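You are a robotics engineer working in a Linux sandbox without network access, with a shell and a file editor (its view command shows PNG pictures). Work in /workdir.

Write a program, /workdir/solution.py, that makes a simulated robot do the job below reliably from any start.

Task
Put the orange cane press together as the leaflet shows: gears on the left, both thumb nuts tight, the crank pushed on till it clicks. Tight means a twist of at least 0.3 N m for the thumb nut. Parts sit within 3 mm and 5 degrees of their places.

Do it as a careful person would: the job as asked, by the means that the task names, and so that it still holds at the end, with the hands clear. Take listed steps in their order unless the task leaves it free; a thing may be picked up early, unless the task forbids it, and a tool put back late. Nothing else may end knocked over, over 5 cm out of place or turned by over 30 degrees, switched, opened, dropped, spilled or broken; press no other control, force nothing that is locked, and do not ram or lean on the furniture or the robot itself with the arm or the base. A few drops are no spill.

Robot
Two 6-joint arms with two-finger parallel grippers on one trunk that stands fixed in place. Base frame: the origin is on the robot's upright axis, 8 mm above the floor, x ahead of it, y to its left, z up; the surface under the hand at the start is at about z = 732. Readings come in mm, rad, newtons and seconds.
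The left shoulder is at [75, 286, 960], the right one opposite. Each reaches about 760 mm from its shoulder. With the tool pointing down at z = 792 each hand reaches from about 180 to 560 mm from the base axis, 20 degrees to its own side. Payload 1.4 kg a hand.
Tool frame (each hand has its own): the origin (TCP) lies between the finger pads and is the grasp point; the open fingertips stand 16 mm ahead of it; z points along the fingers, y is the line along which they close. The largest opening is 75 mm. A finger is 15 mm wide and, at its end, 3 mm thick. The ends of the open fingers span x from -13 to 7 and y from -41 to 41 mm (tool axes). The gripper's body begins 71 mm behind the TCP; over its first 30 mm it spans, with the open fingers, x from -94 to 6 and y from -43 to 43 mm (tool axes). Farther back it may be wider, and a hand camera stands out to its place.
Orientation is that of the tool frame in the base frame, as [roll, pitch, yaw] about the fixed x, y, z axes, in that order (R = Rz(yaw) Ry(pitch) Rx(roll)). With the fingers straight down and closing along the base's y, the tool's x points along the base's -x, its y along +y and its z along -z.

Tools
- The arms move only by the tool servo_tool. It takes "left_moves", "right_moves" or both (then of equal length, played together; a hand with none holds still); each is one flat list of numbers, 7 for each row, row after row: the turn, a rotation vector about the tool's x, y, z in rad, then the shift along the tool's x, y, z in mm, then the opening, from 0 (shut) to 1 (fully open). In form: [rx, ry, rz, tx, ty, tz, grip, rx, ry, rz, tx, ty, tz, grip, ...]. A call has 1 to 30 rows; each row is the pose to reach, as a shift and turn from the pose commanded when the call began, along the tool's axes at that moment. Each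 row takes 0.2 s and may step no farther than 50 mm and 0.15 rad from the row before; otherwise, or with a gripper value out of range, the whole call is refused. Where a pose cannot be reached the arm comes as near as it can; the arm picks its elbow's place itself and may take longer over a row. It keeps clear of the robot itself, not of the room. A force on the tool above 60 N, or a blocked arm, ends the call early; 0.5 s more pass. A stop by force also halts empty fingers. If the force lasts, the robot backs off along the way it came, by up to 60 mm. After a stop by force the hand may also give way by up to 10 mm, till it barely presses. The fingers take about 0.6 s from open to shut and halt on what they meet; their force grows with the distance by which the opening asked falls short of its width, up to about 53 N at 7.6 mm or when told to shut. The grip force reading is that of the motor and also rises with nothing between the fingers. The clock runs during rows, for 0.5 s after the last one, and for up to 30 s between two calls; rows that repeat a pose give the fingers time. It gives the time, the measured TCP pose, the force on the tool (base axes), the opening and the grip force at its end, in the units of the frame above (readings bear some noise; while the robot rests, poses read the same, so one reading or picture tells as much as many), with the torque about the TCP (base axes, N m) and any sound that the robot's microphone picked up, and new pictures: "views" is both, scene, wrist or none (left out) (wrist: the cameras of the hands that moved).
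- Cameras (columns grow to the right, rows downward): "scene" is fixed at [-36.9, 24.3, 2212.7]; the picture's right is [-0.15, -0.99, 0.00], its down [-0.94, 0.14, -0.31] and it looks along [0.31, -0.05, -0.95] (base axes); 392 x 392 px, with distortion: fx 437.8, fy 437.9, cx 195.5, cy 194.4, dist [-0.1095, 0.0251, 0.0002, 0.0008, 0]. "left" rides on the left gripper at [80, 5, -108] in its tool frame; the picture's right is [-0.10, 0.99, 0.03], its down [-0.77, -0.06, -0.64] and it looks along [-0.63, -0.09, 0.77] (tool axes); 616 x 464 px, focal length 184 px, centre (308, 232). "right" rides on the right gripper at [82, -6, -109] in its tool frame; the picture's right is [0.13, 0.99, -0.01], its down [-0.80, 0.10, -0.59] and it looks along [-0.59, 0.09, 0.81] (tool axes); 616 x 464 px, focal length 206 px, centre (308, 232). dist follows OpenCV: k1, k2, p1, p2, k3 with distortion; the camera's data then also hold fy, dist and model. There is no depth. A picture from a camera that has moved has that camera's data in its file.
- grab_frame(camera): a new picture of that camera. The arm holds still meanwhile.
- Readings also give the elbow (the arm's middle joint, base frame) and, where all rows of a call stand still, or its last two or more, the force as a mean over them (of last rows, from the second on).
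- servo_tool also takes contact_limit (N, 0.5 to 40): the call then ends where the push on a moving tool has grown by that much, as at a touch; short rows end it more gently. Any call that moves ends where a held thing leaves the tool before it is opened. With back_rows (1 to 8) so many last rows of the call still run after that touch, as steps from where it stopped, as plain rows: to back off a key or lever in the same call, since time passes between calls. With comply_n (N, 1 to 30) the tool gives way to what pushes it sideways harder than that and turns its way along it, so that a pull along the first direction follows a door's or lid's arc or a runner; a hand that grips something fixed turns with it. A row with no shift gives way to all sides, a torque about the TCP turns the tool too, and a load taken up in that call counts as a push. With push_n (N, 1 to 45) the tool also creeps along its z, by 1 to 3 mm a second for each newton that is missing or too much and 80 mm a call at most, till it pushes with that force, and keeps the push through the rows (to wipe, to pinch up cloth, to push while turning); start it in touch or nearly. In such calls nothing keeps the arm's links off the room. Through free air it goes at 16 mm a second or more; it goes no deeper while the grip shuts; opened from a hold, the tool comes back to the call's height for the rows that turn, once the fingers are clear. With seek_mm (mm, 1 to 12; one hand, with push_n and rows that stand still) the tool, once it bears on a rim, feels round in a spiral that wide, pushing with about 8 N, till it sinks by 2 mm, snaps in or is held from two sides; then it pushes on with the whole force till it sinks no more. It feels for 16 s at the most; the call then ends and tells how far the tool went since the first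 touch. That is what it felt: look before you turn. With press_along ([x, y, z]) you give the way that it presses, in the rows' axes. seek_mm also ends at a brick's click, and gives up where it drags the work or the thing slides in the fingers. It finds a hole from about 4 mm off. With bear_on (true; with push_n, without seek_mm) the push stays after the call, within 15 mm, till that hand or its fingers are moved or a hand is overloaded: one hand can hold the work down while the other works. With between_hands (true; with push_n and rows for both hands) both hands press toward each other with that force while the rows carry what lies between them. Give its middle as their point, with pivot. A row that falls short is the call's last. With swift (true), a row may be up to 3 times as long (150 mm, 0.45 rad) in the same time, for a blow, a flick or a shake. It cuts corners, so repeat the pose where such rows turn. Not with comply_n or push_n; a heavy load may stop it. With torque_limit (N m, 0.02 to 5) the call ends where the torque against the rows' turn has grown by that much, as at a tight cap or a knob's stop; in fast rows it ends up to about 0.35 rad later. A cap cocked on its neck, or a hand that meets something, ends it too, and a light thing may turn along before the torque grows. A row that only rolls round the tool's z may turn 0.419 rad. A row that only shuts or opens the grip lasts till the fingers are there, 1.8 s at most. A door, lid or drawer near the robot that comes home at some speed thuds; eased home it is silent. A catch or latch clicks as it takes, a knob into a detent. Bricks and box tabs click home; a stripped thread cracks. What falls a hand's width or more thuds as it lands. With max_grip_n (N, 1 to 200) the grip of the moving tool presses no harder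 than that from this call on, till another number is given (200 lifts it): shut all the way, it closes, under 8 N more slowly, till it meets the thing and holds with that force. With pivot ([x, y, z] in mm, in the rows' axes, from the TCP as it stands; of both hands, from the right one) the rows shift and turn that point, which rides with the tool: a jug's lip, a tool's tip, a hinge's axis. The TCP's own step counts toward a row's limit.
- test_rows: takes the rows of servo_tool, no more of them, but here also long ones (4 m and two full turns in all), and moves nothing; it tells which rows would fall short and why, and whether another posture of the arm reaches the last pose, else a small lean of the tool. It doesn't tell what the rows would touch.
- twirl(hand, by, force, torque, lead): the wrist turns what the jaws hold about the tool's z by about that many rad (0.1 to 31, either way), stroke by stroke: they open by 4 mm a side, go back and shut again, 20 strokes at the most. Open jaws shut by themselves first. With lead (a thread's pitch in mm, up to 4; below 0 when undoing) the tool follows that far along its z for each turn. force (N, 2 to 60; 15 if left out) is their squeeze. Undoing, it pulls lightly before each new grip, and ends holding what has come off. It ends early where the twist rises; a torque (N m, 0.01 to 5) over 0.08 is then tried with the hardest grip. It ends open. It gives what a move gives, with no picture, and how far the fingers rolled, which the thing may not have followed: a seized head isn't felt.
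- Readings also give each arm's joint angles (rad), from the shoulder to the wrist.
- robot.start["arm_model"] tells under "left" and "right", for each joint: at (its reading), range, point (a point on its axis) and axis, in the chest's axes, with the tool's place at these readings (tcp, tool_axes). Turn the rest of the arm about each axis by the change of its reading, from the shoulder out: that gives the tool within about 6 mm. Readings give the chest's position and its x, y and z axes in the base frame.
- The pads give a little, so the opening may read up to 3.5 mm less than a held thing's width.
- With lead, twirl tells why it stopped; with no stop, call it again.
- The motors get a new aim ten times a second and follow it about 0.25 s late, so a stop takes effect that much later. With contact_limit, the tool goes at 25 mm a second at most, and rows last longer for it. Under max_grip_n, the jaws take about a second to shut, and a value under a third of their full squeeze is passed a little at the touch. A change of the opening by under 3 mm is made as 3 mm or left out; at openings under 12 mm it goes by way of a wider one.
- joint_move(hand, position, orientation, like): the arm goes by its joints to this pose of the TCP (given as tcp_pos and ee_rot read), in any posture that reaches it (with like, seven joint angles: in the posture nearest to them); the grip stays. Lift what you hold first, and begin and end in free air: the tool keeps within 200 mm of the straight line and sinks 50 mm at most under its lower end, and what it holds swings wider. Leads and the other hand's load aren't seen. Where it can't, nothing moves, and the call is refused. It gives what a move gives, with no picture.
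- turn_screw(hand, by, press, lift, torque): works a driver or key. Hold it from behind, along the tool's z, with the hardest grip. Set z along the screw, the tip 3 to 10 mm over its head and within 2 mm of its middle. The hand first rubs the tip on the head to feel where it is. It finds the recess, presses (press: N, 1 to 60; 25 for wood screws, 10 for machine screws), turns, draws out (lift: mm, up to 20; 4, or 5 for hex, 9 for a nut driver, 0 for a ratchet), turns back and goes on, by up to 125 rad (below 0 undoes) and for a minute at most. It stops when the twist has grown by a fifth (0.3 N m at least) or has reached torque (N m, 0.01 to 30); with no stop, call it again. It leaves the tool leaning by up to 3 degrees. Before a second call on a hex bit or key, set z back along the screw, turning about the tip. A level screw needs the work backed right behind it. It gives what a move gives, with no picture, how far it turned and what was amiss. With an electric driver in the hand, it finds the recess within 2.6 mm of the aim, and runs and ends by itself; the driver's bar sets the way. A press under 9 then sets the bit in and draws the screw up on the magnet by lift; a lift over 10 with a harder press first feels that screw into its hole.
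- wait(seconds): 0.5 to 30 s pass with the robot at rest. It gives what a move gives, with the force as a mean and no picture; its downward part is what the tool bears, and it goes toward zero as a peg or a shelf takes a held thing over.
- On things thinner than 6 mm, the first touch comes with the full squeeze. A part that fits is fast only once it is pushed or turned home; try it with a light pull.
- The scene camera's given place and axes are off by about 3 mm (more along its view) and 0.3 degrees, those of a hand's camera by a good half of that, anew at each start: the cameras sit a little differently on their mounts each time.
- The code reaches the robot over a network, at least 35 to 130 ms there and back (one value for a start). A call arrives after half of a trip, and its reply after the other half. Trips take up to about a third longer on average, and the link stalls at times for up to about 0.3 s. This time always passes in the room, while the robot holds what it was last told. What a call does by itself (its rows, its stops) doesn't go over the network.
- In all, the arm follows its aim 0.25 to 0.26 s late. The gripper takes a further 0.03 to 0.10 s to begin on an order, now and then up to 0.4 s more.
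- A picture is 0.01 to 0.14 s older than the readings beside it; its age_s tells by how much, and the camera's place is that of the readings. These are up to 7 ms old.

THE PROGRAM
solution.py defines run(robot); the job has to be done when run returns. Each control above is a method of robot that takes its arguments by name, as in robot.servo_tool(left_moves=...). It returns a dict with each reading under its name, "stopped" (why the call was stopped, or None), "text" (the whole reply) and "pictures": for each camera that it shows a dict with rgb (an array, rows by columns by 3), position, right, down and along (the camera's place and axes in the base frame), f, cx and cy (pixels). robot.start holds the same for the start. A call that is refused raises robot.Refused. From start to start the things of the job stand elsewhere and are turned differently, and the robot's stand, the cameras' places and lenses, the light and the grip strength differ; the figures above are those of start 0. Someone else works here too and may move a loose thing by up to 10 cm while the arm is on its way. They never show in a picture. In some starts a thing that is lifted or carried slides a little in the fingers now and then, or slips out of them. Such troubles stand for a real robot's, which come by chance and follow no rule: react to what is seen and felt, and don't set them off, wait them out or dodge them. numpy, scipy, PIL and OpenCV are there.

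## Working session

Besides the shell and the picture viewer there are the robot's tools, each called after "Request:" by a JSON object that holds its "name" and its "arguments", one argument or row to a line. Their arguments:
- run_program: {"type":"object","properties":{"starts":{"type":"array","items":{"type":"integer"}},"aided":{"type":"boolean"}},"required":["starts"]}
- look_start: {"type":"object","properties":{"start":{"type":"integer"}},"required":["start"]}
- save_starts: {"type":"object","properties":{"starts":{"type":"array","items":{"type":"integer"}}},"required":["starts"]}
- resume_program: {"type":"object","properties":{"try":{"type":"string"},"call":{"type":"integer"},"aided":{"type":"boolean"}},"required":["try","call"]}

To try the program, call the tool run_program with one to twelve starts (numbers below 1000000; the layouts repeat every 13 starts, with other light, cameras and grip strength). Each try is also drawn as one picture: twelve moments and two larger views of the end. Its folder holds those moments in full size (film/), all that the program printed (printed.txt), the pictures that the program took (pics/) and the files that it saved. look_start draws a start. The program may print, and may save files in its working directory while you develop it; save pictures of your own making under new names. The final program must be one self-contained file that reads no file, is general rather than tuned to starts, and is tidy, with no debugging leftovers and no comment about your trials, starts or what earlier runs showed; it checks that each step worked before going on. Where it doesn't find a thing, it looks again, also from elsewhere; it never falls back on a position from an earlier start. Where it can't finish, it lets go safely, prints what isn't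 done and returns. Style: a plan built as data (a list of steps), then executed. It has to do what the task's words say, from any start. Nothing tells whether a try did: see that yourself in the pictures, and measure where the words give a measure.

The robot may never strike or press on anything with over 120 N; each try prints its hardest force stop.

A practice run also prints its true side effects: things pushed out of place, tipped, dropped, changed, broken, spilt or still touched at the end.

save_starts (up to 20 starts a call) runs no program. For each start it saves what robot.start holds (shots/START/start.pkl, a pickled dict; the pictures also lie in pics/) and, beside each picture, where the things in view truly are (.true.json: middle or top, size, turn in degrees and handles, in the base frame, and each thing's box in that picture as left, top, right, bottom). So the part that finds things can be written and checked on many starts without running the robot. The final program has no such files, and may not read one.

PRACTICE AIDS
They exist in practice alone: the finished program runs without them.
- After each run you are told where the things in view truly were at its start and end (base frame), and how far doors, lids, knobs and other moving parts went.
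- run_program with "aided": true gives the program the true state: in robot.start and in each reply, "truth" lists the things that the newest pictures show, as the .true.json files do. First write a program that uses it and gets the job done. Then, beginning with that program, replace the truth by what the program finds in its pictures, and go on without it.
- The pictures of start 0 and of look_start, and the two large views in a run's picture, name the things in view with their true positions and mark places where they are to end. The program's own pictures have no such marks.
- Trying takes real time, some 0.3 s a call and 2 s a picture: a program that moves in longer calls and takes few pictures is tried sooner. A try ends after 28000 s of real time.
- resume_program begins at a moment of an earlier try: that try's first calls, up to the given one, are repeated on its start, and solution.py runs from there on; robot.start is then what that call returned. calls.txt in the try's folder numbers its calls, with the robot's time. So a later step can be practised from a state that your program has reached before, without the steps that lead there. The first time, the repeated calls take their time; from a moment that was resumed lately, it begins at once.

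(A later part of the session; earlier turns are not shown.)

```bash
cd /workdir && cat src/p2_shapes.py src/p3_vision.py
```

```text
# --------------------------------------------------------------------------------- solid models

def box(x, y, z):
    """Corners of a box; a single number stands for the range from minus to plus that much."""
    return np.stack(grid(*[(-r, r) if np.isscalar(r) else r for r in (x, y, z)]), -1).astype(float)


def prism(outline, axis, span):
    return np.array([np.insert(np.array(p, float), "xyz".index(axis), s) for s in span for p in outline])


def lathe(profile, axis, centre=(0, 0), sides=24):
    """Corners of a turned solid; the profile lists (place along the axis, radius)."""
    angles = (np.arange(sides) + 0.5) * 2 * math.pi / sides
    circle = np.c_[np.cos(angles), np.sin(angles)]
    return np.vstack([prism(circle * r + centre, axis, [s]) for s, r in profile])


class Shape:
    """A union of convex solids, each given as (colour, corners), with samples of its edges and faces."""

    def __init__(self, solids, step=2.5, holes=()):
        self.colours = [colour for colour, _ in solids]
        self.hulls = [ConvexHull(corners) for _, corners in solids]
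        self.step, self.holes = step, holes
        planes = [h.equations[np.unique(h.equations.round(4), axis=0, return_index=True)[1]] for h in self.hulls]
        self.planes = np.vstack(planes).astype(np.float32)
        self.first_plane = np.cumsum([0] + [len(p) for p in planes[:-1]])
        self.corners = np.vstack([h.points for h in self.hulls])
        self.low, self.high = self.corners.min(0), self.corners.max(0)
        self.centre = (self.low + self.high) / 2
        self.radius = norm(self.corners - self.centre).max()

    def distance(self, points):
        """A lower bound of each point's distance from the shape; below zero inside."""
        heights = self.planes[:, :3] @ points.astype(np.float32).T + self.planes[:, 3:]
        return np.min([part.max(0) for part in np.split(heights, self.first_plane[1:])], 0)

    def hides(self, eye, points, grown=-0.1):
        """Which points lie behind the shape, or in it, as seen from the eye."""
        height = (self.planes[:, :3] @ eye + self.planes[:, 3] - grown).astype(np.float32)
        climb = (points - eye).astype(np.float32) @ self.planes[:, :3].T
        climb[np.abs(climb) < 1e-6] = 1e-6
        crossing = -height / climb
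        enters = np.maximum.reduceat(np.where(climb < 0, crossing, 0), self.first_plane, axis=1)
        leaves = np.minimum.reduceat(np.where(climb > 0, crossing, 1), self.first_plane, axis=1)
        return (enters < leaves).any(1)

    def edges(self):
        """Pieces of the union's edges: middle, extent, both faces' normals, and (sharp, slack, 0)."""
        rows = []
        for colour, hull in zip(self.colours, self.hulls):
            normals = hull.equations[:, :3]
            for (i, k), j in np.ndenumerate(hull.neighbors):
                if j > i and normals[i] @ normals[j] < 0.9999:
                    a, b = hull.points[np.delete(hull.simplices[i], k)]
                    n = max(1, round(norm(b - a) / self.step))
                    marks = (normals[i] @ normals[j] < 0.8, EDGE_SLACK.get(colour, 0.0), 0)
                    rows += [(a + (b - a) * (t + 0.5) / n, (b - a) / n, normals[i], normals[j], marks) for t in range(n)]
        rows = np.array(rows)
        p, n1, n2 = rows[:, 0], rows[:, 2], rows[:, 3]
        cos = (n1 * n2).sum(1, keepdims=True)
        along1, along2 = unit(n1 * cos - n2), unit(n2 * cos - n1)
        covered1, covered2, goes_on1, goes_on2, buried = (self.distance(p + probe) < 0 for probe in (
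            0.15 * n1 + 0.3 * along1, 0.15 * n2 + 0.3 * along2,
            -0.02 * n1 - 0.3 * along1, -0.02 * n2 - 0.3 * along2, 0.2 * unit(n1 + n2)))
        rows = rows[np.where(covered1 ^ covered2, buried | ~np.where(covered1, goes_on2, goes_on1),
                             ~(covered1 | buried | goes_on1 | goes_on2))]
        for centre, radius, facing in self.holes:
            rim = lathe([(centre[2], radius)], "z", centre[:2], 16)
            extent = (np.roll(rim, -1, 0) - np.roll(rim, 1, 0)) / 2
            rows = np.vstack([rows, np.stack(np.broadcast_arrays(rim, extent, facing * Z, facing * Z, X), 1)])
        return rows

    def faces(self):
        """Points spread evenly over the surface, their normals and their colours."""
        triangles = np.vstack([h.points[h.simplices] for h in self.hulls])
        normals = np.vstack([h.equations[:, :3] for h in self.hulls])
        colours = np.repeat(self.colours, [len(h.simplices) for h in self.hulls])
        area = np.cumsum(norm(np.cross(triangles[:, 1] - triangles[:, 0], triangles[:, 2] - triangles[:, 0])))
        which = np.searchsorted(area, np.linspace(0, area[-1], 500, endpoint=False))
        points = np.einsum("nk,nkc->nc", np.random.default_rng(0).dirichlet([1, 1, 1], 500), triangles[which])
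        outside = self.distance(points + 0.2 * normals[which]) > 0
        return points[outside], normals[which[outside]], colours[which[outside]]

    def skin(self):
        """Points that stand for the shape in tests of clearance."""
        points = np.vstack([self.corners, self.edges[:, 0], self.faces[0]])
        return points[np.unique(np.round(points / max(4, self.step)), axis=0, return_index=True)[1]]

    def edges_seen(self, eye, most):
        rows = self.edges
        front1, front2 = (((eye - rows[:, 0]) * rows[:, k]).sum(1) > 0 for k in (2, 3))
        rows = rows[(front1 ^ front2) | (front1 & (rows[:, 4, 0] > 0))]
        stride = len(rows) // most + 1
        rows = rows[::stride] * np.array([1, stride, 1, 1, 1])[:, None]
        return rows[~self.hides(eye, rows[:, 0])]

    def faces_seen(self, eye, most):
        """Points on the faces in sight, how squarely they are seen and their colours."""
        points, normals, colours = self.faces
        squarely = (unit(eye - points) * normals).sum(1)
        i = np.flatnonzero((squarely > 0.15) & ~np.isin(colours, PLAIN))
        i = i[::len(i) // most + 1]
        i = i[~self.hides(eye, points[i])]
        return points[i], squarely[i], colours[i]


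# Sizes of the press at scale 1. Its x points away from the robot and its y to the gears' side.
PLAIN = ("steel", "fluted")
EDGE_SLACK = {"green": 1.2, "blue": 1.2, "fluted": 0.4}
BASE_TOP, SLOT_FOOT, POST_TOP, STUD_TOP = 10, 44.5, 148, 173.3
CHEEK_Y, STUD_X = 58, 29
BRASS_HEIGHT, WHITE_HEIGHT, BLACK_HEIGHT = 22, 46.2, 33.8
GREEN_AXIS = SLOT_FOOT + BRASS_HEIGHT
BLUE_AXIS = GREEN_AXIS + WHITE_HEIGHT
GREEN_END, BLUE_END = 72, 99
PLATE_THICKNESS, NUT_HEIGHT, HUB_LENGTH = 8, 17, 20
REST_AXIS, REST_SPACING = 33, 38


def frame_shape():
    solids = [("warm", box(72, 100, (0, BASE_TOP)))]
    for side in (-1, 1):
        cheek = (side * (CHEEK_Y - 7.5), side * (CHEEK_Y + 7.5))
        foot = [(-55, BASE_TOP), (55, BASE_TOP), (41.7, SLOT_FOOT), (-41.7, SLOT_FOOT)]
        post = np.array([(14.7, SLOT_FOOT), (41.7, SLOT_FOOT), (41.7, POST_TOP), (16.3, POST_TOP), (14.7, POST_TOP - 3)])
        solids += [("warm", prism(outline, "y", cheek)) for outline in (foot, post, post * (-1, 1))]
        solids += [("steel", lathe([(POST_TOP, 4), (STUD_TOP, 4)], "z", (-side * STUD_X, side * CHEEK_Y), 12)),
                   ("warm", box((side * 58.4, side * 62), 29, (BASE_TOP, 15)))]
    return Shape(solids, 3)


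def bearing_shape(colour, height, cradle_up, cradle_down):
    solids = []
    cradle = [(0, 6.5), (3.4, 5.4), (5.9, 3.0), (8.4, 0), (14, 0)]
    for side in (-1, 1):
        solids += [box((side * 14, side * 20), (y * 8.6, y * 12.5), (0, height)) for y in (-1, 1)]
        for piece in zip(cradle, cradle[1:]):
            outline = [(side * x, z) for x, depth in piece for z in (cradle_down * depth, height - cradle_up * depth)]
            solids.append(prism(outline, "y", (-12.5, 12.5)))
    return Shape([(colour, solid) for solid in solids], 1.5)


def roller_solids(colour, end, at=(0, 0)):
    return [("fluted", lathe([(-44, 19), (-41, 22), (41, 22), (44, 19)], "y", at, 20)),
            ("steel", lathe([(-end, 5), (1 - end, 6), (75, 6)], "y", at, 16)),
            (colour, lathe([(74.5, 23.5), (86.5, 23.5)], "y", at, 20))]


def rest_solids():
    rails = [box((x + side * 13, x + side * 18), 30, (8, 18)) for x in (-REST_SPACING, REST_SPACING) for side in (-1, 1)]
    return [("warm", solid) for solid in [box(72, 46, (0, 8))] + rails]


def pan_shape():
    def rim(inset):
        arc = (48, 40) + (7 - inset) * np.array([(1, 0), (0.71, 0.71), (0, 1)])
        return np.vstack([arc, arc[::-1] * (-1, 1), -arc, arc[::-1] * (1, -1)])

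    outer, inner = rim(0), rim(2)
    walls = [prism([outer[k - 1], outer[k], inner[k], inner[k - 1]], "z", (0, 24)) for k in range(12)]
    return Shape([("steel", solid) for solid in walls + [prism(inner, "z", (0, 2))]], 3)


def plate_shape():
    holes = [((side * STUD_X, -side * CHEEK_Y, PLATE_THICKNESS), 5.5, 1) for side in (-1, 1)]
    return Shape([("steel", box(43, 75, (0, PLATE_THICKNESS))), ("dark", box(7, 21.5, (PLATE_THICKNESS, 30)))], 3, holes)


def nut_shape():
    holes = [((0, 0, NUT_HEIGHT), 4.3, 1), ((0, 0, 0), 4.3, -1)]
    return Shape([("red", lathe([(0, 15), (NUT_HEIGHT, 15)], "z"))], 2, holes)


def crank_shape():
    """The origin is the mouth of the hub; the arm hangs down."""
    arm = [(side * x, z) for side in (-1, 1) for x, z in ((7, 12), (12, 7), (12, -83), (7, -88))]
    return Shape([("steel", lathe([(0, 12), (-HUB_LENGTH, 12)], "y")),
                  ("steel", prism(arm, "y", (-HUB_LENGTH, -28))),
                  ("yellow", lathe([(-28, 7), (-36, 12), (-88, 12), (-92, 9)], "y", (0, -76), 16))], 2)


@functools.lru_cache(maxsize=None)
def gripper_shape(opening):
    """Fingers and gripper body in the tool frame, at an opening in whole mm."""
    solids = [box((-84, -4), 43, (-84, -71)), box((-94, -70), 16, (-104, -71)),
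              lathe([(-84, 29), (-190, 29)], "z", (-44, 0), 12)]
    tip, neck, root = [(-3, 2, 16), (4, 2, 16)], [(6, 8, -12), (-26, 8, -12)], [(-50, 17, -36), (-50, 24, -58)]
    for side in (-1, 1):
        for piece in (tip + neck, neck + root + [(6, 24, -58)], root + [(-92, 24, -55), (-92, 24, -58)],
                      [(x, 24, z) for x in (-92, -4) for z in (-58, -71)]):
            solids.append(np.array([(x, side * (opening / 2 + y), z) for x, thick, z in piece for y in (0, thick)]))
    return Shape([("dark", solid) for solid in solids], 7)


def dark_shape(step, *solids):
    return Shape([("dark", solid) for solid in solids], step)


LINK_SHAPES = (dark_shape(30, box(38, 42, (-35, 300))),
               dark_shape(25, box((-35, 60), 45, (-35, 90)), box((0, 275), 32, (28, 92))),
               dark_shape(15, box((-30, 105), 36, (-32, 40)), box((40, 108), 32, (40, 100))))
SHELF = dark_shape(50, box((-150, 152), 432, (845, 896)), lathe([(896, 45), (2000, 45)], "z", (-60, 0), 8))
# --------------------------------------------------------------------------------------- vision

def ramp(values, no, yes):
    """-1 at `no` and before it, +1 at `yes` and beyond it."""
    return np.clip((values - no) / (yes - no), 0, 1) * 2 - 1


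def sample(image, uv):
    """The image's values at the places uv (rows of pixel pairs); zero outside of it."""
    return cv2.remap(image, np.clip(uv, -9, 9999).astype(np.float32), None, cv2.INTER_LINEAR)


class View:
    """One picture with its lens. `pose` is a function, as the camera's place is learnt over time."""

    def __init__(self, picture, pose, unknowns, blockers):
        self.rgb, self.pose, self.unknowns, self.blockers = picture["rgb"], pose, unknowns, blockers
        self.focal = np.array([picture["f"], picture.get("fy", picture["f"])])
        self.centre = np.array([picture["cx"], picture["cy"]]) - 0.5
        self.distortion = picture.get("dist")
        self.size = self.rgb.shape[:2]
        fine = cv2.resize(np.sqrt(self.rgb.astype(np.float32) + 8) * 16, None, fx=2, fy=2, interpolation=cv2.INTER_CUBIC)
        fine = cv2.GaussianBlur(fine, (0, 0), 1.0)
        gx, gy = cv2.Sobel(fine, -1, 1, 0, scale=0.25), cv2.Sobel(fine, -1, 0, 1, scale=0.25)
        self.tensor = np.dstack([(gx * gx - gy * gy).mean(2), 2 * (gx * gy).mean(2)])
        self.faint = 2.0 + 2.5 * math.sqrt(np.median(norm(self.tensor[::7, ::7])))
        self.edge_maps, self.colour_maps = {}, {}

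    def project(self, points):
        p = points[..., :2] / np.maximum(points[..., 2:], 1)
        if self.distortion is not None:
            k1, k2, p1, p2, k3 = self.distortion
            x, y = p[..., 0], p[..., 1]
            r = np.minimum(x * x + y * y, 1.5)
            gain = 1 + r * (k1 + r * (k2 + r * k3))
            p = np.stack([x * gain + 2 * p1 * x * y + p2 * (r + 2 * x * x),
                          y * gain + 2 * p2 * x * y + p1 * (r + 2 * y * y)], -1)
        return p * self.focal + self.centre

    def contains(self, uv):
        return ((uv > 2) & (uv < np.array(self.size[::-1]) - 3)).all(-1)

    def cover(self, bodies):
        """The pixels that these (shape, pose) pairs fill."""
        mask = np.zeros(self.size, np.uint8)
        to_camera = inv(self.pose())
        for shape, T in bodies:
            for hull in shape.hulls:
                points = apply(to_camera @ T, hull.points)
                ahead, behind = points[points[:, 2] >= 5], points[points[:, 2] < 5, None]
                cuts = ahead + (behind - ahead) * (5 - ahead[:, 2:]) / (behind - ahead)[..., 2:]
                if len(ahead):
                    uv = self.project(np.vstack([ahead, cuts.reshape(-1, 3)]))
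                    cv2.fillConvexPoly(mask, cv2.convexHull(np.clip(uv, -2e4, 2e4).round().astype(np.int32)), 1)
        return mask

    def learn_colours(self, table):
        """Rates each pixel for each colour, against the grey of the pixels that should be table."""
        level = np.log(cv2.GaussianBlur(self.rgb.astype(np.float32), (0, 0), 0.6) + 10)
        small, table = level[2::4, 2::4], table[2::4, 2::4] > 0
        if table.sum() < 50:
            table = small.mean(2) > np.median(small)
        warmth = small[..., 0] - small[..., 2]
        table &= np.abs(warmth - np.percentile(warmth[table], 30, method="nearest")) < 0.12
        grey = np.median(small[table], 0)
        light, local = (small - grey).mean(2), 0.0
        for limit, reach in ((0.5, 14), (0.2, 7)):
            weight = (table & (np.abs(light - local) < limit)).astype(np.float32)
            total, share = (cv2.GaussianBlur(a, (0, 0), reach) for a in (weight * light, weight))
            local = (total + 0.01 * local) / (share + 0.01)
        r, g, b = np.moveaxis(level - grey, 2, 0)
        light = (r + g + b) / 3 - cv2.resize(local, self.size[::-1])
        warm, red = ramp(r - b, 0.25, 0.6), ramp((r - g) / np.maximum(r - b, 0.1), 0.5, 0.7)
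        tint = np.maximum(np.abs(r - b), np.abs(r - g))
        maps = {"warm": warm, "red": np.minimum(warm, red), "yellow": np.minimum(warm, -red),
                "green": ramp(g - np.maximum(r, b), 0.05, 0.25), "blue": ramp(b - np.maximum(r, g), 0.1, 0.35),
                "dark": np.minimum(ramp(light, -0.25, -0.6), ramp(tint, 0.9, 0.5)),
                "white": np.minimum(ramp(light, -0.8, -0.3) + ramp(light, 0.03, 0.25), 2 * ramp(tint, 0.7, 0.35)) / 2,
                "table": np.minimum(ramp(np.abs(light), 0.3, 0.08), ramp(tint, 0.25, 0.08))}
        self.colour_maps = {name: np.round(127 * (rating + 1)).astype(np.uint8) for name, rating in maps.items()}

    def colour(self, name, uv):
        return sample(self.colour_maps[name], uv) / 127 - 1

    def edge_map(self, blur):
        """Thinned edges as vectors of twice their normal's angle, spread over `blur` pixels."""
        if blur not in self.edge_maps:
            tensor = cv2.resize(self.tensor, self.size[::-1], interpolation=cv2.INTER_AREA)
            power = norm(tensor) + 1e-6
            thinned = tensor * ((power / cv2.dilate(power, np.ones((3, 3))))**2 / (power + self.faint**2))[..., None]
            self.edge_maps[blur] = cv2.GaussianBlur(thinned, (0, 0), blur) * math.hypot(1.1, 1.5 * blur)
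        return self.edge_maps[blur]

    def edge_pixels(self, C, edges):
        """Places, unit normals and lengths in the picture of edge pieces with the pose C in the camera."""
        uv = self.project(apply(C, edges[:, 0]))
        along = self.project(apply(C, edges[:, 0] + 0.1 * edges[:, 1])) - uv
        return uv, unit(along[:, ::-1] * (-1, 1)), 10 * norm(along)

    def nearest_edges(self, uv, normals, reach):
        """Distance to the likeliest edge along each normal, and how clear that edge is (0 to 1)."""
        steps = np.arange(-reach - 0.5, reach + 0.51, 0.5)
        tensor = sample(self.tensor, (uv[:, None] + steps[:, None] * normals[:, None]) * 2 + 0.5)
        strength = np.sqrt(np.maximum((tensor * doubled(normals)[:, None]).sum(2), 0))
        before, at, after = strength[:, :-2], strength[:, 1:-1], strength[:, 2:]
        merit = ((at >= before) & (at > after)) * np.sqrt(at) * np.exp(-(steps[1:-1] / reach)**2)
        best = np.arange(len(uv)), merit.argmax(1)
        before, at, after, found = before[best], at[best], after[best], merit[best] > 0
        offset = steps[1:-1][best[1]] + 0.25 * found * (before - after) / np.minimum(before - 2 * at + after, -1e-6)
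        return offset, found * at**2 / (at**2 + self.faint**2)


def doubled(normals):
    return np.stack([normals[..., 0]**2 - normals[..., 1]**2, 2 * normals[..., 0] * normals[..., 1]], -1)


def in_sight(eye, points, bodies):
    """Which points no body hides from the eye. Bodies are (shape, pose, margin)."""
    free = np.ones(len(points), bool)
    rays, lengths = unit(points - eye), norm(points - eye)
    for shape, T, margin in bodies:
        middle = apply(T, [shape.centre])[0] - eye
        passing = norm(middle - np.clip(rays @ middle, 0, lengths)[:, None] * rays)
        i = np.flatnonzero(free & (passing < 1.1 * shape.radius + 2 * margin))
        if len(i):
            local = apply(inv(T), np.vstack([eye, points[i]]))
            free[i] = ~shape.hides(local[0], local[1:], margin)
    return free


class Outline:
    """What a view should show of a shape near one pose. It rates poses near that one."""

    def __init__(self, view, shape, C, bodies=(), most=150, open_pixels=None):
        self.view, self.open_pixels = view, open_pixels
        eye = origin(inv(C))
        edges, (points, squarely, colours) = shape.edges_seen(eye, most), shape.faces_seen(eye, 80)
        _, normals, lengths = view.edge_pixels(C, edges)
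        shown, tinted = (in_sight(np.zeros(3), apply(C, p), bodies) & (apply(C, p)[:, 2] > 20) for p in (edges[:, 0], points))
        lengths = np.minimum(lengths, 3 * np.median(lengths)) if len(edges) else lengths
        self.edges, self.normals = edges[shown], doubled(normals[shown])
        self.edge_weights = lengths[shown] / (lengths.sum() + 1e-9)
        self.points, self.colours = points[tinted], colours[tinted]
        self.point_weights = squarely[tinted] / (squarely.sum() + 1e-9)
        self.pixels_per_mm = view.focal[0] / max(30, apply(C, [shape.centre])[0, 2])

    def usable(self, uv):
        return self.view.contains(uv) * (1 if self.open_pixels is None else sample(self.open_pixels, uv))

    def share(self, C):
        """The part of the outline that is in sight."""
        if len(self.edges) < 8:
            return 0.0
        return float(self.usable(self.view.project(apply(C[None], self.edges[:, 0])))[0] @ self.edge_weights)

    def rate(self, poses, blur):
        """Evidence for each pose in the camera: about 1 if all fits, below 0 if little does."""
        if len(self.edges) < 8:
            return np.zeros(len(poses))
        uv = self.view.project(apply(poses, self.edges[:, 0]))
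        match = np.clip((sample(self.view.edge_map(blur), uv) * self.normals).sum(2), 0, 1)
        rating = ((2 * match - 0.6) * self.usable(uv)) @ self.edge_weights
        for name in np.unique(self.colours):
            uv = self.view.project(apply(poses, self.points[self.colours == name]))
            rating += 0.5 * ((self.view.colour(name, uv) - 0.3) * self.usable(uv)) @ self.point_weights[self.colours == name]
        return rating


def blur_for(pixels):
    return 4 if pixels > 9 else 2 if pixels > 3 else 1


def search(rate, covariance, reach, count=300):
    """The twist with the best rating, found by drawing from a Gaussian that narrows round the best.

    `rate` takes twists and their scatter in mm; `reach` turns rad into mm.
    """
    random = np.random.default_rng(0)
    root = np.linalg.cholesky(covariance + 1e-12 * np.eye(6))
    scatter = norm(norm(root) * np.repeat([1, reach / 2], 3))
    draws = np.vstack([np.zeros(6), 1.3 * random.normal(size=(2 * count, 6))])
    for width in (0.5, 0.3, 0.17, 0.1, 0.05):
        merit = rate(draws @ root.T, 2 * width * scatter) - 0.004 * norm(draws)**2
        best = draws[np.argsort(-merit)[:max(2, int(count * width / 8))]]
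        draws = np.vstack([best, best[random.integers(len(best), size=count)] + width * random.normal(size=(count, 6))])
    return root @ best[0]


def fit_edges(view, edges, C, start, prior, reaches=(3, 3, 2, 2, 1.5, 1.5)):
    """Refines a twist and a change of scale on the edges; gives them with their covariance."""
    def posed(v):
        return C @ twist(v[:6]) @ scaling(1 + v[6])

    v, stiffness = start, inv(prior)
    for reach in reaches:
        uv, normals, lengths = view.edge_pixels(posed(v), edges)
        offsets, clear = view.nearest_edges(uv, normals, reach)
        moved = view.project(apply(np.array([posed(v + 1e-5 * e) for e in np.eye(7)]), edges[:, 0]))
        slope = ((moved - uv) * normals).sum(2) / 1e-5
        slack = edges[:, 4, 1] * view.focal[0] / apply(posed(v), edges[:, 0])[:, 2]
        weights = clear * view.contains(uv) * np.minimum(lengths, 6) / 8 / ((0.15 * reach + 0.2)**2 + slack**2)
        weights /= 1 + offsets**2 / ((0.3 * reach)**2 + slack**2)
        covariance = inv(stiffness + slope * weights @ slope.T)
        v = v + covariance @ (slope @ (weights * offsets) - stiffness @ v)
    return v, covariance
```

```bash
cd /workdir && cat src/p4_things.py src/p5_filter.py src/p6_world.py
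```

```text
# ----------------------------------------------------------------------------- kinds of things

@dataclass(eq=False)
class Kind:
    """`mark` is (colour, point, radius) of a patch to spot it by; `rests` are its ways to lie on the table."""
    name: str
    shape: Shape
    mark: tuple
    period: float = math.pi
    rests: tuple = (np.eye(4),)
    bulk: Shape = None

    def __post_init__(self):
        self.bulk = self.bulk or dark_shape(8, box(*zip(self.shape.low, self.shape.high)))


def bearing_kind(name, colour, height, cradle_up, cradle_down):
    return Kind(name, bearing_shape(colour, height, cradle_up, cradle_down), (colour, (0, 0, 0.6 * height), 14))


def roller_kind(colour, end):
    shape = Shape(roller_solids(colour, end), 3)
    bulk = dark_shape(8, *(lathe([(a, r), (b, r)], "y", sides=8) for a, b, r in ((-44, 44, 23), (-end, 75, 6.5), (74, 87, 27))))
    return Kind(colour + " gear roller", shape, (colour, (0, 80, 5), 12), 2 * math.pi, (shift(z=REST_AXIS),), bulk)


FRAME = Kind("frame", frame_shape(), ("warm", (0, 0, 25), 80), bulk=frame_shape())
LEAFLET_SHAPE = Shape([("white", prism([(-96, 0), (-96, 3), (0, 265), (3, 265), (3, 0)], "y", (-210, 210)))], 8)
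LEAFLET = Kind("leaflet", LEAFLET_SHAPE, ("white", (-50, 0, 130), 130), 2 * math.pi, bulk=LEAFLET_SHAPE)
REST = Kind("roller rest", Shape(rest_solids(), 3), ("warm", (0, 0, 8), 45), bulk=Shape(rest_solids()))
GREEN, BLUE = roller_kind("green", GREEN_END), roller_kind("blue", BLUE_END)
PLATE = Kind("top plate", plate_shape(), ("dark", (0, 0, 22), 12), bulk=plate_shape())
PAN = Kind("juice pan", pan_shape(), ("other", (0, 0, 12), 50), bulk=pan_shape())
CRANK = Kind("crank", crank_shape(), ("yellow", (0, -60, -76), 16), 2 * math.pi,
             tuple(shift(z=12) @ turn("y", side * math.pi / 2) for side in (1, -1)), crank_shape())
NUT = Kind("thumb nut", nut_shape(), ("red", (0, 0, 12), 14), 0.0, bulk=nut_shape())
BRASS = bearing_kind("brass bearing", "yellow", BRASS_HEIGHT, 1, 0)
WHITE = bearing_kind("white bearing", "white", WHITE_HEIGHT, 1, 1)
BLACK = bearing_kind("black bearing", "dark", BLACK_HEIGHT, 0, 1)
ON_THE_TABLE = (LEAFLET, GREEN, BLUE, REST, PLATE, PAN, CRANK, NUT, NUT, BRASS, BRASS, BLACK, BLACK, WHITE, WHITE)
# ----------------------------------------------------------------------------------- the filter

class Unknown:
    """A vector or a pose that the filter estimates."""

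    def __init__(self, value):
        self.value = np.array(value, float)
        self.size = 6 if self.value.ndim == 2 else len(self.value)

    def changed(self, by):
        return self.value @ twist(by) if self.value.ndim == 2 else self.value + by


def spread(*sigmas):
    return np.diag(np.square(np.hstack(sigmas), dtype=float))


def twist_spread(mm, rad, about=np.eye(4)):
    """Covariance of a twist whose standard deviations are given in the frame `about`."""
    R = about[:3, :3]
    carry = np.block([[R, np.cross(origin(about), R.T).T], [np.zeros((3, 3)), R]])
    return carry @ spread(np.ones(3) * mm, np.ones(3) * rad) @ carry.T


class Filter:
    """A Kalman filter over a changing set of unknowns."""

    def __init__(self):
        self.owners = []
        self.covariance = np.zeros((0, 0))

    def rows(self, unknown):
        return np.array([owner is unknown for owner in self.owners])

    def add(self, value, covariance, like=None, likeness=0.0):
        """A new unknown; with `like`, it is that share of another one plus noise of the covariance."""
        unknown = Unknown(value)
        grow = np.eye(len(self.owners) + unknown.size, len(self.owners))
        if like is not None:
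            grow[len(self.owners):, self.rows(like)] = likeness * np.eye(unknown.size)
        self.covariance = grow @ self.covariance @ grow.T
        self.owners += [unknown] * unknown.size
        self.loosen(unknown, covariance)
        return unknown

    def remove(self, unknown):
        kept = ~self.rows(unknown)
        self.covariance = self.covariance[np.ix_(kept, kept)]
        self.owners = [owner for owner in self.owners if owner is not unknown]

    def loosen(self, unknown, covariance):
        rows = self.rows(unknown)
        self.covariance[np.ix_(rows, rows)] += covariance

    def reset(self, unknown, value, covariance):
        rows = self.rows(unknown)
        unknown.value = value
        self.covariance[rows] = self.covariance[:, rows] = 0
        self.loosen(unknown, covariance)

    def slope(self, measure, unknowns):
        """How a measure changes with all that is estimated, given the unknowns it depends on."""
        level = measure()
        slope = np.zeros((len(level), len(self.owners)))
        for unknown in set(unknowns):
            value = unknown.value
            for column, step in zip(np.flatnonzero(self.rows(unknown)), 1e-5 * np.eye(unknown.size)):
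                unknown.value = unknown.changed(step)
                slope[:, column] = (measure() - level) / 1e-5
                unknown.value = value
        return slope

    def learn(self, slope, prior, change, posterior):
        """Takes in that a measure with this prior covariance was found changed, with that posterior."""
        gain = self.covariance @ slope.T @ inv(prior)
        self.covariance -= gain @ (prior - posterior) @ gain.T
        self.covariance = (self.covariance + self.covariance.T) / 2
        for unknown in set(self.owners):
            unknown.value = unknown.changed((gain @ change)[self.rows(unknown)])


class Thing:
    """A thing on its carrier: the table, the frame or a hand."""

    def __init__(self, kind, carrier, place):
        self.kind, self.carrier, self.place = kind, carrier, place

    def pose(self):
        return self.carrier.pose() @ self.place.value

    def unknowns(self):
        return self.carrier.unknowns() + [self.place]


class Table:
    def __init__(self, belief):
        self.height = belief.add([738.0], spread(10))

    def pose(self):
        return shift(z=self.height.value[0])

    def unknowns(self):
        return [self.height]


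def camera_pose(picture):
    T = shift(*picture["position"])
    u, _, vt = np.linalg.svd(np.array([picture["right"], picture["down"], picture["along"]]).T)
    T[:3, :3] = u @ vt
    return T


def gravity_load(q):
    """The joints' loads by the arm's own weight, in proportion."""
    slope = q[..., 1] + q[..., 2] - math.pi / 2
    wrist = 1.25 * np.cos(slope + q[..., 3]) * (0.074 + 0.06 * np.sin(q[..., 4]))
    elbow = wrist + 0.55 * np.cos(slope) + 0.135 * np.sin(slope)
    return np.stack(np.broadcast_arrays(0, elbow + 1.05 * np.sin(q[..., 1]), elbow, wrist, 0, 0), -1)


class Arm:
    """Where an arm truly is, given its readings: the joints are off, sag, and the tool sits askew.

    What that leaves unexplained is `stray`; it holds near the pose of the last picture and fades with the way.
    """
    STRAY = twist_spread(1.0, 0.3 * DEG)

    def __init__(self, side, belief, reading, picture):
        self.side, self.belief = side, belief
        self.take(reading)
        self.offsets = belief.add(np.zeros(6), spread([0.025] * 6))
        self.sag = belief.add(np.zeros(6), spread(0, 0.015, 0.015, 0.03, 0, 0))
        self.skew = belief.add(np.eye(4), twist_spread(2, 0.035))
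        self.bracket = belief.add(inv(forward(side, self.q)) @ camera_pose(picture), twist_spread(1.3, 0.2 * DEG))
        self.stray, self.stray_q = belief.add(np.zeros(6), self.STRAY), self.q
        lens = self.bracket.value
        stalk_end = apply(lens, box(5, 5, (-18, -8)))
        self.camera_shape = dark_shape(8, apply(lens, box(13, 13, (-24, 1))), np.vstack([stalk_end, box((-20, -15), 5, (-123, -112))]))

    def take(self, reading):
        T = shift(*reading[self.side + "_tcp_pos"])
        T[:3, :3] = Rotation.from_euler("xyz", reading[self.side + "_ee_rot"]).as_matrix()
        self.q = inverse(self.side, T)
        self.width = reading[self.side + "_gripper_width"]
        self.force = np.array(reading[self.side + "_wrist_force"])
        self.moment = np.array(reading[self.side + "_moment"])

    def likeness(self, q):
        return np.exp(-norm((q - self.stray_q) * (1, 1, 1, 0.5, 0.5, 0.3)) / 0.5)

    def true_joints(self, q):
        return q + self.offsets.value + self.sag.value * gravity_load(q)

    def tool_error(self, q):
        return self.skew.value @ twist(self.likeness(q)[..., None] * self.stray.value)

    def pose(self, q=None):
        q = self.q if q is None else q
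        return forward(self.side, self.true_joints(q)) @ self.tool_error(q)

    def joints(self, T):
        """The readings at which the tool truly has the pose T."""
        q = inverse(self.side, T)
        for _ in range(3):
            q = inverse(self.side, T @ inv(self.tool_error(q))) + q - self.true_joints(q)
        return q

    def unknowns(self):
        return [self.offsets, self.sag, self.skew, self.stray]

    def bodies(self, q, width):
        tool = self.pose(q)
        return [(gripper_shape(round(width)), tool), (self.camera_shape, tool),
                *zip(LINK_SHAPES, links(self.side, self.true_joints(q)))]

    def view(self, picture, other):
        """The view of this hand's camera; the hand stands as it did for the picture."""
        q, width, q_other, width_other = self.q, self.width, other.q, other.width
        likeness = min(self.likeness(q), 0.97)
        stray = self.belief.add(likeness * self.stray.value, (1 - likeness**2) * self.STRAY, self.stray, likeness)
        self.stray, self.stray_q = stray, q

        def tool():
            return forward(self.side, self.true_joints(q)) @ self.skew.value @ twist(stray.value)

        def blockers():
            others = [(shape, T, 8) for shape, T in other.bodies(q_other, width_other)]
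            return [(gripper_shape(round(width)), tool(), 1.5), (SHELF, np.eye(4), 5)] + others

        return View(picture, lambda: tool() @ self.bracket.value, self.unknowns() + [self.bracket], blockers)
# ------------------------------------------------------------------------------------ the world

CELL = 4
AREA_X, AREA_Y = np.meshgrid(np.arange(160, 960, CELL), np.arange(-640, 640, CELL), indexing="ij")
TABLE_MIDDLE = dark_shape(50, box((260, 760), 480, (-1, 0)))
LYING = twist_spread((5, 5, 0.2), (0.003, 0.003, 0.12))


class World:
    """All that is known of the table, the things on it and the arms."""

    def __init__(self, belief, arms, scene_picture):
        self.belief, self.arms = belief, arms
        self.table = Table(belief)
        self.size = belief.add([1.0], spread(0.04))
        self.scene_camera = belief.add(camera_pose(scene_picture), twist_spread((2.5, 2.5, 5), 0.3 * DEG))
        self.things = []

    @property
    def scale(self):
        return self.size.value[0]

    def sized(self, T):
        """A pose of the design at the size of this press."""
        return scaling(self.scale) @ T @ scaling(1 / self.scale)

    def body(self, thing):
        return thing.pose() @ scaling(self.scale)

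    def scene_view(self, picture):
        stances = [(arm, arm.q, arm.width) for arm in self.arms]

        def blockers():
            return [(SHELF, np.eye(4), 5)] + [(shape, T, 10) for arm, q, width in stances for shape, T in arm.bodies(q, width)]

        return self.coloured(View(picture, lambda: self.scene_camera.value, [self.scene_camera], blockers))

    def hand_view(self, arm, picture):
        return self.coloured(arm.view(picture, next(other for other in self.arms if other is not arm)))

    def coloured(self, view):
        view.learn_colours(view.cover([(TABLE_MIDDLE, self.table.pose())]) & self.open_pixels(view))
        return view

    def open_pixels(self, view):
        """The pixels that neither the robot nor a known thing fills."""
        bodies = [body[:2] for body in view.blockers()] + [(thing.kind.bulk, self.body(thing)) for thing in self.things]
        return 1 - cv2.dilate(view.cover(bodies), np.ones((3, 3)))

    def blockers(self, view, subject):
        return view.blockers() + [(thing.kind.shape, self.body(thing), 0.3) for thing in self.things if thing is not subject]

    def observe(self, view, thing, least=0.3):
        """Fits a thing to a view and learns from it. Gives the fit's rating, or None if it is out of sight."""
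        def in_camera():
            return inv(view.pose()) @ thing.pose()

        shape, C, resize = thing.kind.shape, in_camera(), scaling(self.scale)
        bodies = [(blocker, inv(view.pose()) @ T, margin) for blocker, T, margin in self.blockers(view, thing)]
        outline = Outline(view, shape, C @ resize, bodies, 250)
        if outline.share(C @ resize) < 0.12:
            return None
        slope = self.belief.slope(lambda: np.r_[untwist(inv(C) @ in_camera()), math.log(self.scale)],
                                  view.unknowns + thing.unknowns() + [self.size])
        prior = slope @ self.belief.covariance @ slope.T + spread([0.1 + 0.15 / outline.pixels_per_mm] * 3,
                                                                  [0.15 / shape.radius] * 3, 0.3 / shape.radius / outline.pixels_per_mm)
        rough = search(lambda v, mm: outline.rate(C @ twist(v) @ resize, blur_for(mm * outline.pixels_per_mm)),
                       prior[:6, :6], shape.radius)
        edges = Outline(view, shape, C @ twist(rough) @ resize, bodies, 900).edges * np.array([self.scale] * 2 + [1] * 3)[:, None]
        if len(edges) < 12:
            return None
        change, posterior = fit_edges(view, edges, C, np.r_[rough, 0], prior)
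        fitted = C @ twist(change[:6]) @ scaling(self.scale * (1 + change[6]))
        outline = Outline(view, shape, fitted, bodies, 400)
        rating = outline.rate(fitted[None], 1)[0] / (outline.share(fitted) + 0.03)
        if change @ inv(prior) @ change > 60:
            return 0.0
        if rating >= least:
            self.belief.learn(slope, prior, change, posterior)
        return rating

    def top_view(self, views, masks, colour, height):
        """How much the views agree that the colour is there, for each cell at a height over the table."""
        cells = np.dstack([AREA_X, AREA_Y, np.full(AREA_X.shape, height)])
        total, count = 0.0, 0.3
        for view, mask in zip(views, masks):
            points = apply(inv(view.pose()) @ self.table.pose(), cells)
            uv = view.project(points)
            seen = sample(mask, uv) * (points[..., 2] > 50)
            total += seen * (1 - view.colour("table", uv) if colour == "other" else 1 + view.colour(colour, uv)) / 2
            count += seen
        return total / count

    def spots(self, views, masks, colour, height, radius, count=5):
        """The likeliest places of a patch of that colour and size."""
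        there = self.top_view(views, masks, colour, height)
        merit = cv2.GaussianBlur(there, (0, 0), 0.5 * radius / CELL) - 0.8 * cv2.GaussianBlur(there, (0, 0), 1.5 * radius / CELL)
        for _ in range(count):
            i = np.unravel_index(merit.argmax(), merit.shape)
            if merit[i] > 0.03:
                yield AREA_X[i], AREA_Y[i]
            merit[np.hypot(AREA_X - AREA_X[i], AREA_Y - AREA_Y[i]) < 12 + 0.7 * radius] = 0

    def rater(self, views, masks, shape, T):
        """A function that rates twists of the pose T, about the table's axes, in all views."""
        resize, seen = scaling(self.scale), []
        for view, mask in zip(views, masks):
            to_camera = inv(view.pose()) @ self.table.pose()
            middle = apply(to_camera @ T, [shape.centre])
            if middle[0, 2] > 50 and (shape.radius > 150 or view.contains(view.project(middle))[0]):
                outline = Outline(view, shape, to_camera @ T @ resize, (), 100, mask)
                seen.append((outline, to_camera @ shift(*origin(T)), min(1, 2 * outline.pixels_per_mm)))
        rest = shift(*-origin(T)) @ T @ resize
        whole = 0.3 + sum(weight * (0.25 + 0.75 * outline.share(C @ rest)) for outline, C, weight in seen)

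        def rate(twists, mm):
            return sum((weight * outline.rate(C @ twist(twists) @ rest, blur_for(mm * outline.pixels_per_mm))
                        for outline, C, weight in seen), np.zeros(len(twists))) / whole

        return rate

    def discover(self, views, kind, least=0.2):
        """Looks all over the table for a thing of this kind that isn't known yet."""
        masks = [self.open_pixels(view) for view in views]
        colour, mark, radius = kind.mark
        slack = 2 + 0.2 * radius
        nudges = np.stack(grid(*[np.linspace(-1.5, 1.5, 7) * slack] * 2, 0, 0, 0, (-5 * DEG, 0, 5 * DEG)), -1)
        guesses = []
        for rest in map(self.sized, kind.rests):
            x, y, z = apply(rest, [np.multiply(mark, self.scale)])[0]
            for spot in self.spots(views, masks, colour, z, radius):
                for yaw in np.arange(0, max(kind.period, 0.1), 15 * DEG) - kind.period / 2:
                    T = shift(*spot) @ turn("z", yaw) @ shift(-x, -y) @ rest
                    ratings = self.rater(views, masks, kind.shape, T)(nudges, 2 * slack)
                    guesses.append((ratings.max(), displaced(T, nudges[ratings.argmax()])))
        best, place = least, None
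        for _, T in sorted(guesses, key=lambda guess: -guess[0])[:6]:
            T = displaced(T, search(self.rater(views, masks, kind.shape, T), spread(slack / 2, slack / 2, 0, 0, 0, 0.08), kind.shape.radius, 80))
            rating = self.rater(views, masks, kind.shape, T)(np.zeros((1, 6)), 0)[0]
            if rating > best:
                best, place = rating, T
        if place is None:
            return None
        thing = Thing(kind, self.table, self.belief.add(place, self.lying(place)))
        thing.rating = best
        self.things.append(thing)
        return thing

    @staticmethod
    def lying(T, mm=5.0, rad=0.12):
        """Covariance of a thing that lies on the table at about the pose T."""
        return twist_spread((mm, mm, 0.2), (0.003, 0.003, rad), inv(T) @ shift(*origin(T)))
```

```bash
cd /workdir && cat dev/dv.py dev/sv.py dev/sh0.py; cat solution.py
```

```text
import pickle,glob,time,sys,os
os.environ['OPENBLAS_NUM_THREADS']='1'
from press import *
np.set_printoptions(precision=2,suppress=True,linewidth=200)
def draw(view,items,sc=2,crop=None,size=None,up=True):
    im=cv2.resize((255*(view.rgb[...,::-1]/255.)**0.8).astype(np.uint8),None,fx=sc,fy=sc,interpolation=cv2.INTER_CUBIC); first=None
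    for k,it in enumerate(items):
        sh,T=it[:2]; C=inv(view.pose())@T; e=sh.edges_seen(origin(inv(C)),2000); P=apply(C,e[:,0])
        if len(it)>2 and isinstance(it[2],list): P=P[in_sight(np.zeros(3),P,[(b,inv(view.pose())@Tb,m) for b,Tb,m in it[2]])]
        uv=view.project(P); uv=uv[(P[:,2]>10)&view.contains(uv)]
        if first is None: first=uv
        for p in uv: cv2.circle(im,tuple(np.round(((p+.5)*sc-.5)*16).astype(int)),12,(255,0,255) if k==0 else (255,255,0),-1,cv2.LINE_AA,4)
    if crop and len(first):
        c=(first.min(0)+first.max(0))/2; r=max((first.max(0)-first.min(0)).max()/2+crop,25)
        im=cv2.warpAffine(im,np.array([[1,0,(r-c[0])*sc],[0,1,(r-c[1])*sc]]),(int(2*r*sc),)*2)
    if size: im=cv2.resize(im,size,interpolation=cv2.INTER_AREA)
    return np.ascontiguousarray(im[::-1,::-1]) if view.distortion is None and up else im
def mont(ims,cols,f='/workdir/pics/m.png'):
    ims=list(ims)
    while len(ims)%cols: ims.append(ims[0]*0)
    cv2.imwrite(f,np.vstack([np.hstack(ims[i:i+cols]) for i in range(0,len(ims),cols)]))
def label(im,t): cv2.putText(im,t,(3,14),0,.5,(0,0,0),3); cv2.putText(im,t,(3,14),0,.5,(0,255,255),1); return im
def centre(w,t): return apply(w.body(t),[t.kind.shape.centre])[0]
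def terr(w,t,truth):
    c=centre(w,t); m=[x for x in truth if t.kind.name in x['name']]
    if not m: return None,None
    x=min(m,key=lambda x:norm(c-x['centre'])); return c-x['centre'],(heading(t.pose())/DEG-x['yaw']+45)%90-45
from dv import *
def survey(f,verbose=True):
    D=pickle.load(open(f,'rb')); st=D['start']; B=Filter(); t0=time.time()
    arms=[Arm(s,B,st,st['pictures'][s]) for s in SIDES]; w=World(B,arms,st['pictures']['scene']); views=[]; truth=list(st['truth'])
    for l in D['L'][:9]:
        for a in arms: a.take(l['r'])
        views.append(w.scene_view(l['pic']) if l['camera']=='scene' else w.hand_view(arms[l['camera']=='right'],l['pic'])); truth+=l['truth'] or []
    fr=w.discover(views[:1],FRAME); R=lambda r:None if r is None else round(float(r),2)
    print(f[-14:-6],'frame',R(fr.rating),[R(w.observe(views[k],fr)) for k in (0,4,3,2,1,8,7,6,5)],origin(fr.pose()),R(heading(fr.pose())/DEG),round(w.scale,3),R(time.time()-t0))
    o=[]
    for k in ON_THE_TABLE:
        t=w.discover(views,k,-1)
        if t is None: o.append(k.name+' MISSING'); continue
        rs=[w.observe(v,t) for v in views] if k is not LEAFLET else [0]; e,y=terr(w,t,truth)
        o.append(f"{k.name[:5]} {t.rating:.2f}/{np.median([r for r in rs if r is not None] or [0]):.2f} "+('' if e is None else f"{norm(e[:2]):.0f}mm {y:.0f}d"))
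    print(' | '.join(o)); print('   table',R(w.table.height.value[0]-min(t['foot_top_z'][0] for t in truth)),'scale',round(w.scale-max(max(t['size']) for t in truth if 'blue' in t['name'])/186,3),R(time.time()-t0))
    if verbose:
        for a in arms: print('  ',a.offsets.value/DEG,a.sag.value[1:4]/DEG,untwist(a.skew.value)*np.repeat([1,1/DEG],3))
    return w,views
if __name__=='__main__':
    for n in sys.argv[1:]: w,views=survey(glob.glob(f'../runs/014_start{n}/S.pkl')[0],len(sys.argv)<5)
    mont([draw(v,[(t.kind.shape,w.body(t),w.blockers(v,t)) for t in w.things]+v.blockers(),3 if v.distortion is not None else 2,size=(980,740)) for v in [views[k] for k in (0,4,5,8)]],2)
from dv import *
import t2
V=[]
for f in sorted(glob.glob('../runs/014_*/S.pkl')):
    D=pickle.load(open(f,'rb')); p=D['L'][0]['pic']; T=camera_pose(p); v=View(p,lambda T=T:T,[],None)
    lf=[t for t in t2.truth(int(f[-9:-6])%13) if 'leaflet' in t['name']]
    v.L=shift(*lf[0]['centre'][:2],lf[0]['foot_top_z'][0])@turn('z',(lf[0]['yaw']+90)*DEG) if lf else None; V.append(v)
def val(sh,get,blur):
    s=0
    for v in V:
        if get(v) is not None: C=inv(v.pose())@get(v); s+=Outline(v,sh,C,(),300).rate(C[None],blur)[0]
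    return s
def opt(make,p,get):
    p=np.array(p,float)
    for st,bl in ((16,4),(8,4),(8,2),(4,2),(2,1),(1,1)):
        b=val(make(*p),get,bl)
        for rep in range(3):
            for k in range(len(p)):
                for d in(-st,st):
                    q=p.copy();q[k]+=d; c=val(make(*q),get,bl)
                    if c>b:b,p=c,q
    print(p,b)
opt(lambda a,b,w,z0,z1:Shape([('steel',box((a,b),w,(z0,z1)))],15),[-150,140,430,830,880],lambda v:np.eye(4))
opt(lambda a,b,h,z:Shape([('steel',prism([(a,z),(a+2,z),(b+2,h),(b,h)],'y',(-210,210)))],10),[-96,30,265,3],lambda v:v.L)
import sys,pickle; sys.path.insert(0,'/workdir/dev')
from kin0 import *
def polar(h,az,r,z,tilt):
    a=SG[h]*az; return tool((60+r*np.cos(np.radians(a)),-300*SG[h]+r*np.sin(np.radians(a)),z),a,tilt)
def run(robot):
    sys.stdout=open('log.txt','w',buffering=1)
    A={h:JArm(robot,h) for h in SG}; L=[]
    def snap(a,cam):
        g=robot.grab_frame(camera=cam); L.append(dict(camera=cam,pic=g['pictures'][cam],truth=g.get('truth'),r={k:v for k,v in a.r.items() if k!='pictures'}))
    for h,a in A.items():
        a.go(fk(h,a.q-np.array([0,.35,0,0,0,0])),polar(h,-70,290,1040,15)); a.sync()
    a.r=robot.wait(seconds=.5); snap(a,'scene')
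    for h,a in A.items():
        for p in [(-15,340,1020,5),(5,430,1060,28),(35,420,1060,25),(55,350,1020,5)]:
            a.go(polar(h,*p)); a.r=robot.wait(seconds=.5); snap(a,h)
        if h=='right': snap(a,'scene')
        a.go(polar(h,-70,290,1040,15))
    pickle.dump(dict(start=robot.start,L=L),open('S.pkl','wb'))
```

```bash
cd /workdir/dev && sed -i '/^opt(lambda a,b,w,z0,z1/d' sh0.py && cat t2.py | head -30 && timeout 500 python3 sh0.py 2>&1 | tail -3; ls ../runs; ls ../runs/014_start130 ../runs/014_start130/*/ | head -60
```

```text
from kin0 import *
import json
def truth(i):
    seen={}
    for c in ['scene','left','right']:
        for t in json.load(open(f'../shots/{i}/pics/000_{c}.true.json'))['things']:
            seen[(t['name'],tuple(t['centre']))]=t
    return list(seen.values())
def proj(p,X):
    R=np.array([p['right'],p['down'],p['along']]); Y=(X-p['position'])@R.T
    x=Y[...,0]/Y[...,2];y=Y[...,1]/Y[...,2]
    k1,k2,p1,p2,k3=p.get('dist',np.zeros(5)); r=x*x+y*y; g=1+k1*r+k2*r*r
    return np.stack([(x*g+2*p1*x*y+p2*(r+2*x*x))*p['f']+p['cx'],(y*g+p1*(r+2*y*y)+2*p2*x*y)*p.get('fy',p['f'])+p['cy']],-1)
if __name__=='__main__':
  ims=[]
  for i in range(13):
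    s=pickle.load(open(f'../shots/{i}/start.pkl','rb')); p=s['pictures']['scene']; T=truth(i)
    z=min(t['foot_top_z'][0] for t in T)
    X,Y=np.meshgrid(np.arange(900,100,-2.),np.arange(600,-600,-2.),indexing='ij')
    uv=proj(p,np.stack([X,Y,X*0+z],-1)).astype(np.float32)
    im=cv2.remap(p['rgb'][...,::-1],uv[...,0],uv[...,1],cv2.INTER_CUBIC).copy()
    for x in range(200,900,100): cv2.putText(im,'-'+str(x),(0,(900-x)//2+4),0,0.4,(0,255,255))
    for y in range(-500,600,100): cv2.putText(im,'|'+str(y),((600-y)//2,395),0,0.4,(0,255,255))
    for yy in (300,-300):
        for r in (490,670): cv2.circle(im,((600-yy)//2,(900-60)//2),r//2,(255,0,0),1)
    cv2.putText(im,str(i),(550,30),0,1,(0,0,255),2)
    ims.append(im)
  ims+= [ims[0]*0]*2
  cv2.imwrite('../pics/m.png',np.vstack([np.hstack(ims[i*3:i*3+3]) for i in range(5)]))
[-94.  53. 265.   1.] 2.321503345637482
002_start5
003_start0
005_start4
007_start43
008_start43
009_start43
010_start17
010_start30
010_start43
011_start43
012_start17
012_start43
012_start5
012_start8
013_start17
013_start43
014_start130
014_start131
014_start132
014_start133
014_start134
014_start135
014_start136
014_start137
014_start138
014_start139
014_start140
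014_start142
../runs/014_start130:
S.pkl
calls.txt
film
film.png
log.txt
pics
printed.txt
solution.py

../runs/014_start130/film/:
00_0s.png
01_6s.png
02_12s.png
03_14s.png
04_21s.png
05_26s.png
06_35s.png
07_42s.png
08_47s.png
09_50s.png
10_56s.png
11_56s.png

../runs/014_start130/pics/:
000_left.json
000_left.png
000_right.json
000_right.png
000_scene.json
000_scene.png
008_scene.json
008_scene.png
011_left.json
011_left.png
015_left.json
015_left.png
018_left.json
018_left.png
022_left.json
022_left.png
027_right.json
027_right.png
031_right.json
031_right.png
034_right.json
034_right.png
038_right.json
038_right.png
039_scene.json
039_scene.png
```

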